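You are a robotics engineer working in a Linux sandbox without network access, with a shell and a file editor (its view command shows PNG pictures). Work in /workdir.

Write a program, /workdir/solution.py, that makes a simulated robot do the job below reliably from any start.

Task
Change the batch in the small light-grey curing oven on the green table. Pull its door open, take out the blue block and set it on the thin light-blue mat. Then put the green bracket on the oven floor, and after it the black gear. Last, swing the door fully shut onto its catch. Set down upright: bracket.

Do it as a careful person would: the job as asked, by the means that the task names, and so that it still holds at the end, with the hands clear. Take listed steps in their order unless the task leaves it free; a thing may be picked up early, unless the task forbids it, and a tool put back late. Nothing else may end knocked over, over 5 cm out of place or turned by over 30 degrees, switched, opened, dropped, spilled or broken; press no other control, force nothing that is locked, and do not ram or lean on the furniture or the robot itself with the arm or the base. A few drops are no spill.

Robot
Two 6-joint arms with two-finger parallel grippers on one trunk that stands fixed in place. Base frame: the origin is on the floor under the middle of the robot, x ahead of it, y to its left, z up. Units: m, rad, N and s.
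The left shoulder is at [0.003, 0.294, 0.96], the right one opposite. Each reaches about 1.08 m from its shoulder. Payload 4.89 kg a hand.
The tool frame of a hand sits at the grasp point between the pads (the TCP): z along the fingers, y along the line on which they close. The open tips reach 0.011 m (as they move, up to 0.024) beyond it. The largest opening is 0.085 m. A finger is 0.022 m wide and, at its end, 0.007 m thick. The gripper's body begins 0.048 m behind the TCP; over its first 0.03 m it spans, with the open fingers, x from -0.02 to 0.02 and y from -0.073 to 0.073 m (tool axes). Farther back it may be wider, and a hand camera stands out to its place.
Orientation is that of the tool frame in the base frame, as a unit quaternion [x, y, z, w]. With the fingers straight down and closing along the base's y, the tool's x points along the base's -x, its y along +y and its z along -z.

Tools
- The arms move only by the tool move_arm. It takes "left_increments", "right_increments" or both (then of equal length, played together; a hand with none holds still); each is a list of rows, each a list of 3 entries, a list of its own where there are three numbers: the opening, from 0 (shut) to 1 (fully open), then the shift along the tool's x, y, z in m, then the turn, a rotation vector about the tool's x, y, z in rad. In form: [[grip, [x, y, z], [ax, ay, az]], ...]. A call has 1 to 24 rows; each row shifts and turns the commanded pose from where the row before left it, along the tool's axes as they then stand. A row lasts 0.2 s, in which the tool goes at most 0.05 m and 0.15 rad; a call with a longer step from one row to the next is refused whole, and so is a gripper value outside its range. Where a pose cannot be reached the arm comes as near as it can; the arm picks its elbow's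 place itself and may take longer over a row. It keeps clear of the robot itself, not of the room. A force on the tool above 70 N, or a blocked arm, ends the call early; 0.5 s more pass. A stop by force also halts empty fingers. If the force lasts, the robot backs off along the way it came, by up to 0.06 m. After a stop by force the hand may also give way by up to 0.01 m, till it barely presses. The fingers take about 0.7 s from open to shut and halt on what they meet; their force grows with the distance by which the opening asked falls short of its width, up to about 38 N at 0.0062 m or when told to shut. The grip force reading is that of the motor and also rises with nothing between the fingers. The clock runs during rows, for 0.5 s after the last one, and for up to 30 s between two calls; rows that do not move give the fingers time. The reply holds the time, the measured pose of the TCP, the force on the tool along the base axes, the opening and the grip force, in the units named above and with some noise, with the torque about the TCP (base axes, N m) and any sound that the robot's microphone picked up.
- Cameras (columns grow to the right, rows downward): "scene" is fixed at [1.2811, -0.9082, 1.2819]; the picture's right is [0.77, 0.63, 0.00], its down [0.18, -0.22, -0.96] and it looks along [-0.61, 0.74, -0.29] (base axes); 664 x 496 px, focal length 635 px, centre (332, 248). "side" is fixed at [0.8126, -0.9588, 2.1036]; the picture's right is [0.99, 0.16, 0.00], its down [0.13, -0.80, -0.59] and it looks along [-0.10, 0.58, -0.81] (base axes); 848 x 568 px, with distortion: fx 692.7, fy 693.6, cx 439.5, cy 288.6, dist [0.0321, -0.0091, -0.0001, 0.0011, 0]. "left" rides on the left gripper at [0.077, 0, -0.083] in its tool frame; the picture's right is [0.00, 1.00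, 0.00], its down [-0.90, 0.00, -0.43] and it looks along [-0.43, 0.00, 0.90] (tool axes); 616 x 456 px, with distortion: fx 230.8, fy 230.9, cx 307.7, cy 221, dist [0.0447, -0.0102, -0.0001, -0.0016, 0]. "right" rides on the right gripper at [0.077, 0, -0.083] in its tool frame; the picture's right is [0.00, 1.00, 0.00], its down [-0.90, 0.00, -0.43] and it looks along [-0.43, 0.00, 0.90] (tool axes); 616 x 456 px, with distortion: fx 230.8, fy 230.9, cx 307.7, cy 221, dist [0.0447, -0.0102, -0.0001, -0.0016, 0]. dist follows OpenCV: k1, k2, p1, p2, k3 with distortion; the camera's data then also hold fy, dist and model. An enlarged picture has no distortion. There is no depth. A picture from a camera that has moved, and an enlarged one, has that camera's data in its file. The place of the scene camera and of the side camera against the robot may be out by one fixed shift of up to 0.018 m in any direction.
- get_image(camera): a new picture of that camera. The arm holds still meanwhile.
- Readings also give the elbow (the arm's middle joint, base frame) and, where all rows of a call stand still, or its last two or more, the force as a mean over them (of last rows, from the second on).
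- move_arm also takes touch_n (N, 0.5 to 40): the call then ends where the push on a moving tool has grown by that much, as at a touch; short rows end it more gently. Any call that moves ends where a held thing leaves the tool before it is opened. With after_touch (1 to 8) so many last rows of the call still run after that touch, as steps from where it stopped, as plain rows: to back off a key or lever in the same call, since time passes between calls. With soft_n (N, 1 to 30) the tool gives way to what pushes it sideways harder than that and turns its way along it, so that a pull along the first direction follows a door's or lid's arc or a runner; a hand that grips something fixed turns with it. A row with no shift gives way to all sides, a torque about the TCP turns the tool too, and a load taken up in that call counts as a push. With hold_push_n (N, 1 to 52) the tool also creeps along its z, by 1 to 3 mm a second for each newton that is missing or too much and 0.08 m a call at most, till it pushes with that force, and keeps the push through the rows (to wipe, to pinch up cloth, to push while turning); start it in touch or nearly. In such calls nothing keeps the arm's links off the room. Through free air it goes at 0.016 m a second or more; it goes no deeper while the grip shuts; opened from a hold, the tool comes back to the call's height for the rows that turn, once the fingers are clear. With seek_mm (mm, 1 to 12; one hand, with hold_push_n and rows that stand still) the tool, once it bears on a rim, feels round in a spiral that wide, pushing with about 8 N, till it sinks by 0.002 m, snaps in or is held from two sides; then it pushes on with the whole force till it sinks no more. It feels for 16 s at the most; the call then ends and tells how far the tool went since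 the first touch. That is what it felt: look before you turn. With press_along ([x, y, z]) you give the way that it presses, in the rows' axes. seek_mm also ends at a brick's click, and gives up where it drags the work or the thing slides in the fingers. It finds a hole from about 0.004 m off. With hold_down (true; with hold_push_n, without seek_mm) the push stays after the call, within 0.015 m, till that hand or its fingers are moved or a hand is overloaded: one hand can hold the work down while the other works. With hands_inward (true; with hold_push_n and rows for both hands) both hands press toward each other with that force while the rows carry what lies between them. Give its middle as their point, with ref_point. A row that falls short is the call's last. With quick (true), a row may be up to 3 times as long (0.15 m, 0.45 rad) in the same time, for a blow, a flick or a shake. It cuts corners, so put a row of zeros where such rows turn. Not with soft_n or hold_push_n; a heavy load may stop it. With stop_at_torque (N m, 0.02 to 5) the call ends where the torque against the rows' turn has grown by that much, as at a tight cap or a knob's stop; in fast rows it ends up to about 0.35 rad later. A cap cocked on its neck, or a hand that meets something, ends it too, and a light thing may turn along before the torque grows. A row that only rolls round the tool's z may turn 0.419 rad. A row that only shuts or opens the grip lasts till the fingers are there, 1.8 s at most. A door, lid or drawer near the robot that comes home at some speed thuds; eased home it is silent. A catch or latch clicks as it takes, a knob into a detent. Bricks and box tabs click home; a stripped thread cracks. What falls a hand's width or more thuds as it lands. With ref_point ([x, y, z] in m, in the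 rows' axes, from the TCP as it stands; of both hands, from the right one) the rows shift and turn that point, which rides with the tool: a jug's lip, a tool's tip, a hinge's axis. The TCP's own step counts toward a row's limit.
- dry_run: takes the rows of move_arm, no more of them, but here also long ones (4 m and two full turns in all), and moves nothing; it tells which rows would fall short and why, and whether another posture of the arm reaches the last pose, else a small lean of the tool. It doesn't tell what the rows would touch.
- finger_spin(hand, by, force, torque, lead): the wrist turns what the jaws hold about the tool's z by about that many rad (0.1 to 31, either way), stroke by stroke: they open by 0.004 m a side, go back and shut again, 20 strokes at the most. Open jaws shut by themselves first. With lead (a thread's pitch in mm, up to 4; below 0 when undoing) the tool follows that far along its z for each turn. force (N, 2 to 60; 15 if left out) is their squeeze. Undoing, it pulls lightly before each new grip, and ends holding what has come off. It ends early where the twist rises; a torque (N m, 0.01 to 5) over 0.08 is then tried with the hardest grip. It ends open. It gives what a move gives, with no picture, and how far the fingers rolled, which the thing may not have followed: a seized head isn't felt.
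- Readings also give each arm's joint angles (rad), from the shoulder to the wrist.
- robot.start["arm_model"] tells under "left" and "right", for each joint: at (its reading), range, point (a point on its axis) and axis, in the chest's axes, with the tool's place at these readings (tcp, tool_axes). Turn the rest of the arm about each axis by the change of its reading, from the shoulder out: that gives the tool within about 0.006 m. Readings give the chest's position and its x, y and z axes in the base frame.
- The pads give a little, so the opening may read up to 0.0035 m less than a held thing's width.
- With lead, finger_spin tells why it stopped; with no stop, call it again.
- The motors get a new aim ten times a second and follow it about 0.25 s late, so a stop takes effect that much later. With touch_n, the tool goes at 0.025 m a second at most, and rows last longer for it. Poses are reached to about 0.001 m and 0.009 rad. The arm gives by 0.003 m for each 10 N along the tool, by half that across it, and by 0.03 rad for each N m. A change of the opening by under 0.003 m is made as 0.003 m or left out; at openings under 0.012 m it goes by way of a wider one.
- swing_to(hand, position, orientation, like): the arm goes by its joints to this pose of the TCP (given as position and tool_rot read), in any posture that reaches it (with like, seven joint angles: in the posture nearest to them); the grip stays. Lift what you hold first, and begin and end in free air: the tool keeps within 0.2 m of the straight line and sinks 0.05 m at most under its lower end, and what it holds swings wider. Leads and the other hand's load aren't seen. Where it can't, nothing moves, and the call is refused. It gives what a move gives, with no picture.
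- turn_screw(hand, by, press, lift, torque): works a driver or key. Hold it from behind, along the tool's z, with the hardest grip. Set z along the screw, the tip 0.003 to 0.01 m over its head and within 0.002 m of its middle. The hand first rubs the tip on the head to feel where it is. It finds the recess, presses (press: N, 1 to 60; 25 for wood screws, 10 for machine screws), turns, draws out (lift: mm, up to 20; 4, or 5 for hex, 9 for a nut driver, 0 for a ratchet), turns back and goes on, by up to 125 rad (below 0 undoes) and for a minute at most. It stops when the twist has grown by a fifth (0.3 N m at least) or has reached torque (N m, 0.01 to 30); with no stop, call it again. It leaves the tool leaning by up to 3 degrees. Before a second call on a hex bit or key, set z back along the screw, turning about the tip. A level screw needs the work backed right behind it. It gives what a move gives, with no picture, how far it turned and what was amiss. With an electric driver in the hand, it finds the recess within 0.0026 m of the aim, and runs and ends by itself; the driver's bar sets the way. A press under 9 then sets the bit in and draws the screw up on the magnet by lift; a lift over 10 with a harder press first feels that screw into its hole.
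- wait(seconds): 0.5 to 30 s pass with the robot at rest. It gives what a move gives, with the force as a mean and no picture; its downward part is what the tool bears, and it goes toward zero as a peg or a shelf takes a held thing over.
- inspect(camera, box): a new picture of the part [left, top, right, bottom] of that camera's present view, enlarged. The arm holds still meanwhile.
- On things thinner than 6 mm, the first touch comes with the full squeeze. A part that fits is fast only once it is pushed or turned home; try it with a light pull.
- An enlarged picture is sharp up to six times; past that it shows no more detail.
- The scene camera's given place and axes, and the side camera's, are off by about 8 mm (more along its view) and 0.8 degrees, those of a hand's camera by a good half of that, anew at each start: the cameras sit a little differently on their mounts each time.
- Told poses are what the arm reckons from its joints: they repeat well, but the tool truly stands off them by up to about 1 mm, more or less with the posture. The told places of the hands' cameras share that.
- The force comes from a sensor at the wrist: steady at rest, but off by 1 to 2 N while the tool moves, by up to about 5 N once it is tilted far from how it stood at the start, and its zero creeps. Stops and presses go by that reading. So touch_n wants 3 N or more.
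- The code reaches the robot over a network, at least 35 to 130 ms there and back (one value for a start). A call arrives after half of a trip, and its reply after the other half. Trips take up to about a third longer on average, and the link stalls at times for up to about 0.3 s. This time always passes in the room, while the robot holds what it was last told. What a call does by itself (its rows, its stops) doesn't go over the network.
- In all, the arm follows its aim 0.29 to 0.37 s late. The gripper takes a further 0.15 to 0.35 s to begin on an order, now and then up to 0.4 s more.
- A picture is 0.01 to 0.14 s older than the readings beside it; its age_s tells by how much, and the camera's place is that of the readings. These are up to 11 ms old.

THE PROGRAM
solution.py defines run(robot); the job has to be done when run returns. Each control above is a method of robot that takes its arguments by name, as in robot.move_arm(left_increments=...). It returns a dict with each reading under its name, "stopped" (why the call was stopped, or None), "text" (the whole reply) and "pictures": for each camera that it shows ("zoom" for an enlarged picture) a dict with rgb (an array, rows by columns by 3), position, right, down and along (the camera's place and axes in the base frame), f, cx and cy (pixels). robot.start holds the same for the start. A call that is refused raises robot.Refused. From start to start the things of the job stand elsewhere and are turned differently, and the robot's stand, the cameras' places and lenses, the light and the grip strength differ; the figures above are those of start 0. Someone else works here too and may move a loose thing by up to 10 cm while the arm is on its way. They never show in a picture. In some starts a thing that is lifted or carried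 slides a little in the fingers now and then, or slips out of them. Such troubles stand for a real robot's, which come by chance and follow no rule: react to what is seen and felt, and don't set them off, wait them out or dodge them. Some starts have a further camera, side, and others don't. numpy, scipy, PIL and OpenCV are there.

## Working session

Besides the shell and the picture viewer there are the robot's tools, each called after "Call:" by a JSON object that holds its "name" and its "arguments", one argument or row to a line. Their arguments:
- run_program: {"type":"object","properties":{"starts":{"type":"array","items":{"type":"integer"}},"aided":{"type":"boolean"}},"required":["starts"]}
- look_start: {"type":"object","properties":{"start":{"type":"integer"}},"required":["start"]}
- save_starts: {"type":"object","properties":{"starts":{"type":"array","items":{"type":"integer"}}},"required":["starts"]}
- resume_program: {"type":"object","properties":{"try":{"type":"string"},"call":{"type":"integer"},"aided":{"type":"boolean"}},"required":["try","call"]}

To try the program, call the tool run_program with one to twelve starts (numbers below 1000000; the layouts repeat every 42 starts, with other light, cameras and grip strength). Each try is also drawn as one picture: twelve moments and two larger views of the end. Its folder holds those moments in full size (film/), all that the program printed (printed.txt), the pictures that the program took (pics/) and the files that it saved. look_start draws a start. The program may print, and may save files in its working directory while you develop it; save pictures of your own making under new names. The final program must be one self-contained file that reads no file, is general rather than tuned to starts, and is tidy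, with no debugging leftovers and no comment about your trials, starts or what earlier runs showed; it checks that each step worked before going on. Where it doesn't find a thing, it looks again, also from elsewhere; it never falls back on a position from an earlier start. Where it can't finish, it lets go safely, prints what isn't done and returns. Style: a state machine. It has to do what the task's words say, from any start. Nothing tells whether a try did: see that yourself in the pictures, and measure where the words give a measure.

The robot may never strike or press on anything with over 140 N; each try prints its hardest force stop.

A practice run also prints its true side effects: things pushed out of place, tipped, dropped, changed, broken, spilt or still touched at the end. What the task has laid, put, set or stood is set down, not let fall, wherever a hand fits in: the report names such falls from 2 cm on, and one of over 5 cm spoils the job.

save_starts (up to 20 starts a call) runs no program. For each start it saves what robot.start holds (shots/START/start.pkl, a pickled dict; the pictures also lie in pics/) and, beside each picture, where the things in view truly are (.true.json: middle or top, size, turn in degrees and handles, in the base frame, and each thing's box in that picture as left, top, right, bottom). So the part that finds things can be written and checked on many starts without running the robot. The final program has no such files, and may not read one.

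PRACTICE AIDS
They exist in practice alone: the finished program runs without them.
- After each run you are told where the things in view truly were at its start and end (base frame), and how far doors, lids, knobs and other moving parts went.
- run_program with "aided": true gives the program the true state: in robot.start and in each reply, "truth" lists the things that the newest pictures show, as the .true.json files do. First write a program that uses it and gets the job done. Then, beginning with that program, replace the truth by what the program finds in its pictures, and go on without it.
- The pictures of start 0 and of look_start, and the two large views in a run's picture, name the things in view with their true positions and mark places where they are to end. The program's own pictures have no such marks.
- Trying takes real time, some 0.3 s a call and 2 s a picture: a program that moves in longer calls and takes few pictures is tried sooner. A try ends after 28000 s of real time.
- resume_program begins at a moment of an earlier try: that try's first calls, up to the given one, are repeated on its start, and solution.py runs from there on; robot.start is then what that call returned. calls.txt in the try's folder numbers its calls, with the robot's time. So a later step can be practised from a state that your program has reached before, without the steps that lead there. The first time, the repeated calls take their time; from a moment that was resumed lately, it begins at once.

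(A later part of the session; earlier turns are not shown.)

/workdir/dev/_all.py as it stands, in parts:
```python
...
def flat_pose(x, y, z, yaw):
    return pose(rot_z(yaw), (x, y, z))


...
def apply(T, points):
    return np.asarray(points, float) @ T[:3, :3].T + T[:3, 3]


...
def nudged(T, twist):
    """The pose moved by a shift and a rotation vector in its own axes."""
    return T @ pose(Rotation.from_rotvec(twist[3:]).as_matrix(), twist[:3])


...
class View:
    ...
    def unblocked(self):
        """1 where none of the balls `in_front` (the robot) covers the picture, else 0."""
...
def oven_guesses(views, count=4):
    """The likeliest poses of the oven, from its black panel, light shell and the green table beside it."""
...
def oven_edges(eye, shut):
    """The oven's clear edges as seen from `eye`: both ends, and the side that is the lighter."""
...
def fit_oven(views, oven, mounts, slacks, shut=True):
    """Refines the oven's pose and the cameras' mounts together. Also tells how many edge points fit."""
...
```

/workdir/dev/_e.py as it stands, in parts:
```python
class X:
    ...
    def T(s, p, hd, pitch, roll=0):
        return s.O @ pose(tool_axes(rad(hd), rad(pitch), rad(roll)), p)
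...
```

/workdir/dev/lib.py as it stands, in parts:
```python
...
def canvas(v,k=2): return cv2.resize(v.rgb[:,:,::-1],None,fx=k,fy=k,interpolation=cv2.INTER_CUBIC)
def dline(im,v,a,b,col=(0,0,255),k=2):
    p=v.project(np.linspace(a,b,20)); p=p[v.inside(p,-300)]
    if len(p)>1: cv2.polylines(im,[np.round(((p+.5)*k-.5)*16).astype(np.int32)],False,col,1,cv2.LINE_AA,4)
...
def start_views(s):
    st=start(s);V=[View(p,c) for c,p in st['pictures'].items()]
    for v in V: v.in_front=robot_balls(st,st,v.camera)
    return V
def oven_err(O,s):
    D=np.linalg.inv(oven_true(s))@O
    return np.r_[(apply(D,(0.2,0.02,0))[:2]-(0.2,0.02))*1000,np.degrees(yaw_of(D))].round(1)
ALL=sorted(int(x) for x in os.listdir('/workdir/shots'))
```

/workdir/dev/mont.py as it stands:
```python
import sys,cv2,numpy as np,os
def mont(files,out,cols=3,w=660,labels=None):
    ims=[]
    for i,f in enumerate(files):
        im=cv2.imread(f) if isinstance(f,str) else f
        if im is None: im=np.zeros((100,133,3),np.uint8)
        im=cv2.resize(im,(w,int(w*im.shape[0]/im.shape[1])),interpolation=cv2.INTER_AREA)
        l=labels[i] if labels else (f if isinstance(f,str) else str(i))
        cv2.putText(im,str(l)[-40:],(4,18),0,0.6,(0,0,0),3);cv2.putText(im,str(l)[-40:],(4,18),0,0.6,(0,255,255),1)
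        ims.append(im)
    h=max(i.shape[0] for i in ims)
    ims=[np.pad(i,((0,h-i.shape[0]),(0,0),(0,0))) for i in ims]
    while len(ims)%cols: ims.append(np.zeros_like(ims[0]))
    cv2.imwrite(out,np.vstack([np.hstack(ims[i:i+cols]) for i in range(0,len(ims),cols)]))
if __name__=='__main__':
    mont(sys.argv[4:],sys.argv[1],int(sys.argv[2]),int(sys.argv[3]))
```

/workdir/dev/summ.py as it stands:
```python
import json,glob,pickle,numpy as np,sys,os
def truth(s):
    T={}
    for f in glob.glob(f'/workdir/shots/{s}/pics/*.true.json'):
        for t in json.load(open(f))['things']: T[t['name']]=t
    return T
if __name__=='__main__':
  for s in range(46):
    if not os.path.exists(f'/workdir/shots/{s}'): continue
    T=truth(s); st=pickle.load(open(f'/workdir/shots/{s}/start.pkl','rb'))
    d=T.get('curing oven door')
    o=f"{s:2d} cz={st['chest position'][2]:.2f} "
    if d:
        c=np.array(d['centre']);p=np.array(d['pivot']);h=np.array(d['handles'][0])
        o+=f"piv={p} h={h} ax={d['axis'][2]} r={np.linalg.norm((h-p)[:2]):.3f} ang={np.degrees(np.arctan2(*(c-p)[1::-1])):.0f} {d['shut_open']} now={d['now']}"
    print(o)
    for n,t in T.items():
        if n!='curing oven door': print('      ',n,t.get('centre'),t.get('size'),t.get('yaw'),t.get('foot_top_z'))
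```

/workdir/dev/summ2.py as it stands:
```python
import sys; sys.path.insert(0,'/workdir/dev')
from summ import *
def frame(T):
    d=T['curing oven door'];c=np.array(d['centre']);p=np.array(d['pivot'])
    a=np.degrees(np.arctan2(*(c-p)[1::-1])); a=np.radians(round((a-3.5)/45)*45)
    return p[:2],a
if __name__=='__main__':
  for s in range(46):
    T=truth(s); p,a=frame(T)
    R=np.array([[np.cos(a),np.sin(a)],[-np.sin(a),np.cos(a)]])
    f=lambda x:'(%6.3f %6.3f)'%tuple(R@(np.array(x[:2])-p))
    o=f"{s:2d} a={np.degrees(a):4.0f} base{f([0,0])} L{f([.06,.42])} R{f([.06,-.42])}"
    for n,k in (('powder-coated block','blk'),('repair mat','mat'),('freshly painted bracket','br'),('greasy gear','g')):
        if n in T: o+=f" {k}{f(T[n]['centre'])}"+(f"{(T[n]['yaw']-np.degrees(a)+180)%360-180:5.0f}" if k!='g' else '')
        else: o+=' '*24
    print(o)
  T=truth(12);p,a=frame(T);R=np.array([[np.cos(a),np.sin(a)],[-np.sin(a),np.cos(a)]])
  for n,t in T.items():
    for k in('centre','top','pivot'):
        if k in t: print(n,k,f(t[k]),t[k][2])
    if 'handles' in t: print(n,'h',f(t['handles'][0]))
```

```bash
cd /workdir/dev && cat > t8.py <<'EOF'
from lib import *
import time
R=[]
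for s in (ALL if len(sys.argv)<2 else map(int,sys.argv[1:])):
    V=start_views(s);t=time.time();G=oven_guesses(V);t1=time.time()
    F=[fit_oven(V,g,{},(0.08,0.05,0.035,0.02,0.02,0.008,0.003)) for g in G]
    k=int(np.argmax([f[2] for f in F]));e=oven_err(F[k][0],s);R.append([*e,F[k][2]])
    if np.hypot(*e[:2])>16 or abs(e[2])>.9 or F[k][2]<100 or len(sys.argv)>1: print(s,len(V),oven_err(G[0],s),k,e,[int(f[2]) for f in F],round(t1-t,1),round(time.time()-t1,1))
    if len(sys.argv)>1:
        O,m,_=F[k];ims=[]
        for v in V:
            v.T=nudged(v.told,m[v.camera]);im=canvas(v,1);im[v.unblocked()<.5]//=2
            for a,b,_ in oven_edges(apply(np.linalg.inv(O),v.T[:3,3]),True): dline(im,v,apply(O,a),apply(O,b),k=1)
            ims.append(im)
        mont(ims,'m1.png',2,800)
R=np.array(R);print(len(R),R.mean(0).round(1),R.std(0).round(1))
EOF
python3 t8.py
```

```text
34 4 [-58. 140.   0.] 0 [ 3.2 16.7  0.2] [225, 222, 55, 46] 0.8 2.1
45 4 [17.5 15.4  5. ] 0 [-14.8   6.3   0.2] [116, 75, 18, 29] 0.5 1.3
50 3 [17.7 23.3  0. ] 3 [5.8 7.8 0.4] [93, 36, 92, 93] 0.3 0.5
53 4 [-93.3  46.7   0. ] 0 [-56.    0.4   0.9] [156, 47, 41, 56] 0.5 1.0
85 3 [43.1 48.8  0. ] 0 [ 6.7  4.2 -0. ] [96, 10, 21, 48] 0.5 0.9
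86 [1.0e-01 1.3e+00 2.0e-01 2.1e+02] [ 8.1  4.6  0.3 49.5]
```

```bash
cd /workdir && cat >> src/e_oven.py <<'EOF'
def best_oven(views, guesses):
    """The best fit from these guesses and from poses round the best of them."""
    fits = [fit_oven(views, guess, {}, (0.07, 0.04, 0.02, 0.02, 0.008, 0.003)) for guess in guesses]
    oven = max(fits, key=lambda fit: fit[2])[0]
    for x, y in ((0, 0), (0.05, 0), (-0.05, 0), (0, 0.05), (0, -0.05)):
        fits.append(fit_oven(views, oven @ flat_pose(x, y, 0, 0), {}, (0.025, 0.015, 0.008, 0.004, 0.003)))
    oven, mounts, _ = max(fits, key=lambda fit: fit[2])
    return fit_oven(views, oven, mounts, (0.003, 0.002))


EOF
cd dev && sed -i 's/^    F=\[fit_oven.*/    F=[best_oven(V,G)]/' t8.py && python3 t8.py && python3 t8.py 53
```

```text
23 3 [-95.   80.5 -15. ] 0 [-22.2  -1.1   0.7] [113] 0.4 1.2
48 3 [-84.9  56.6   0. ] 0 [-38.9  -0.3   1.1] [129] 0.4 1.4
50 3 [17.7 23.3  0. ] 0 [3.4 6.5 0.5] [92] 0.4 1.1
53 4 [-93.3  46.7   0. ] 0 [-20.7   5.1   0.4] [170] 0.6 2.0
85 3 [43.1 48.8  0. ] 0 [6.2 3.7 0. ] [96] 0.4 1.0
86 [2.000e-01 1.400e+00 2.000e-01 2.108e+02] [ 7.3  4.4  0.3 48.8]
53 4 [-93.3  46.7   0. ] 0 [-20.7   5.1   0.4] [170] 0.5 1.7
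1 [-20.7   5.1   0.4 170.7] [0. 0. 0. 0.]
```

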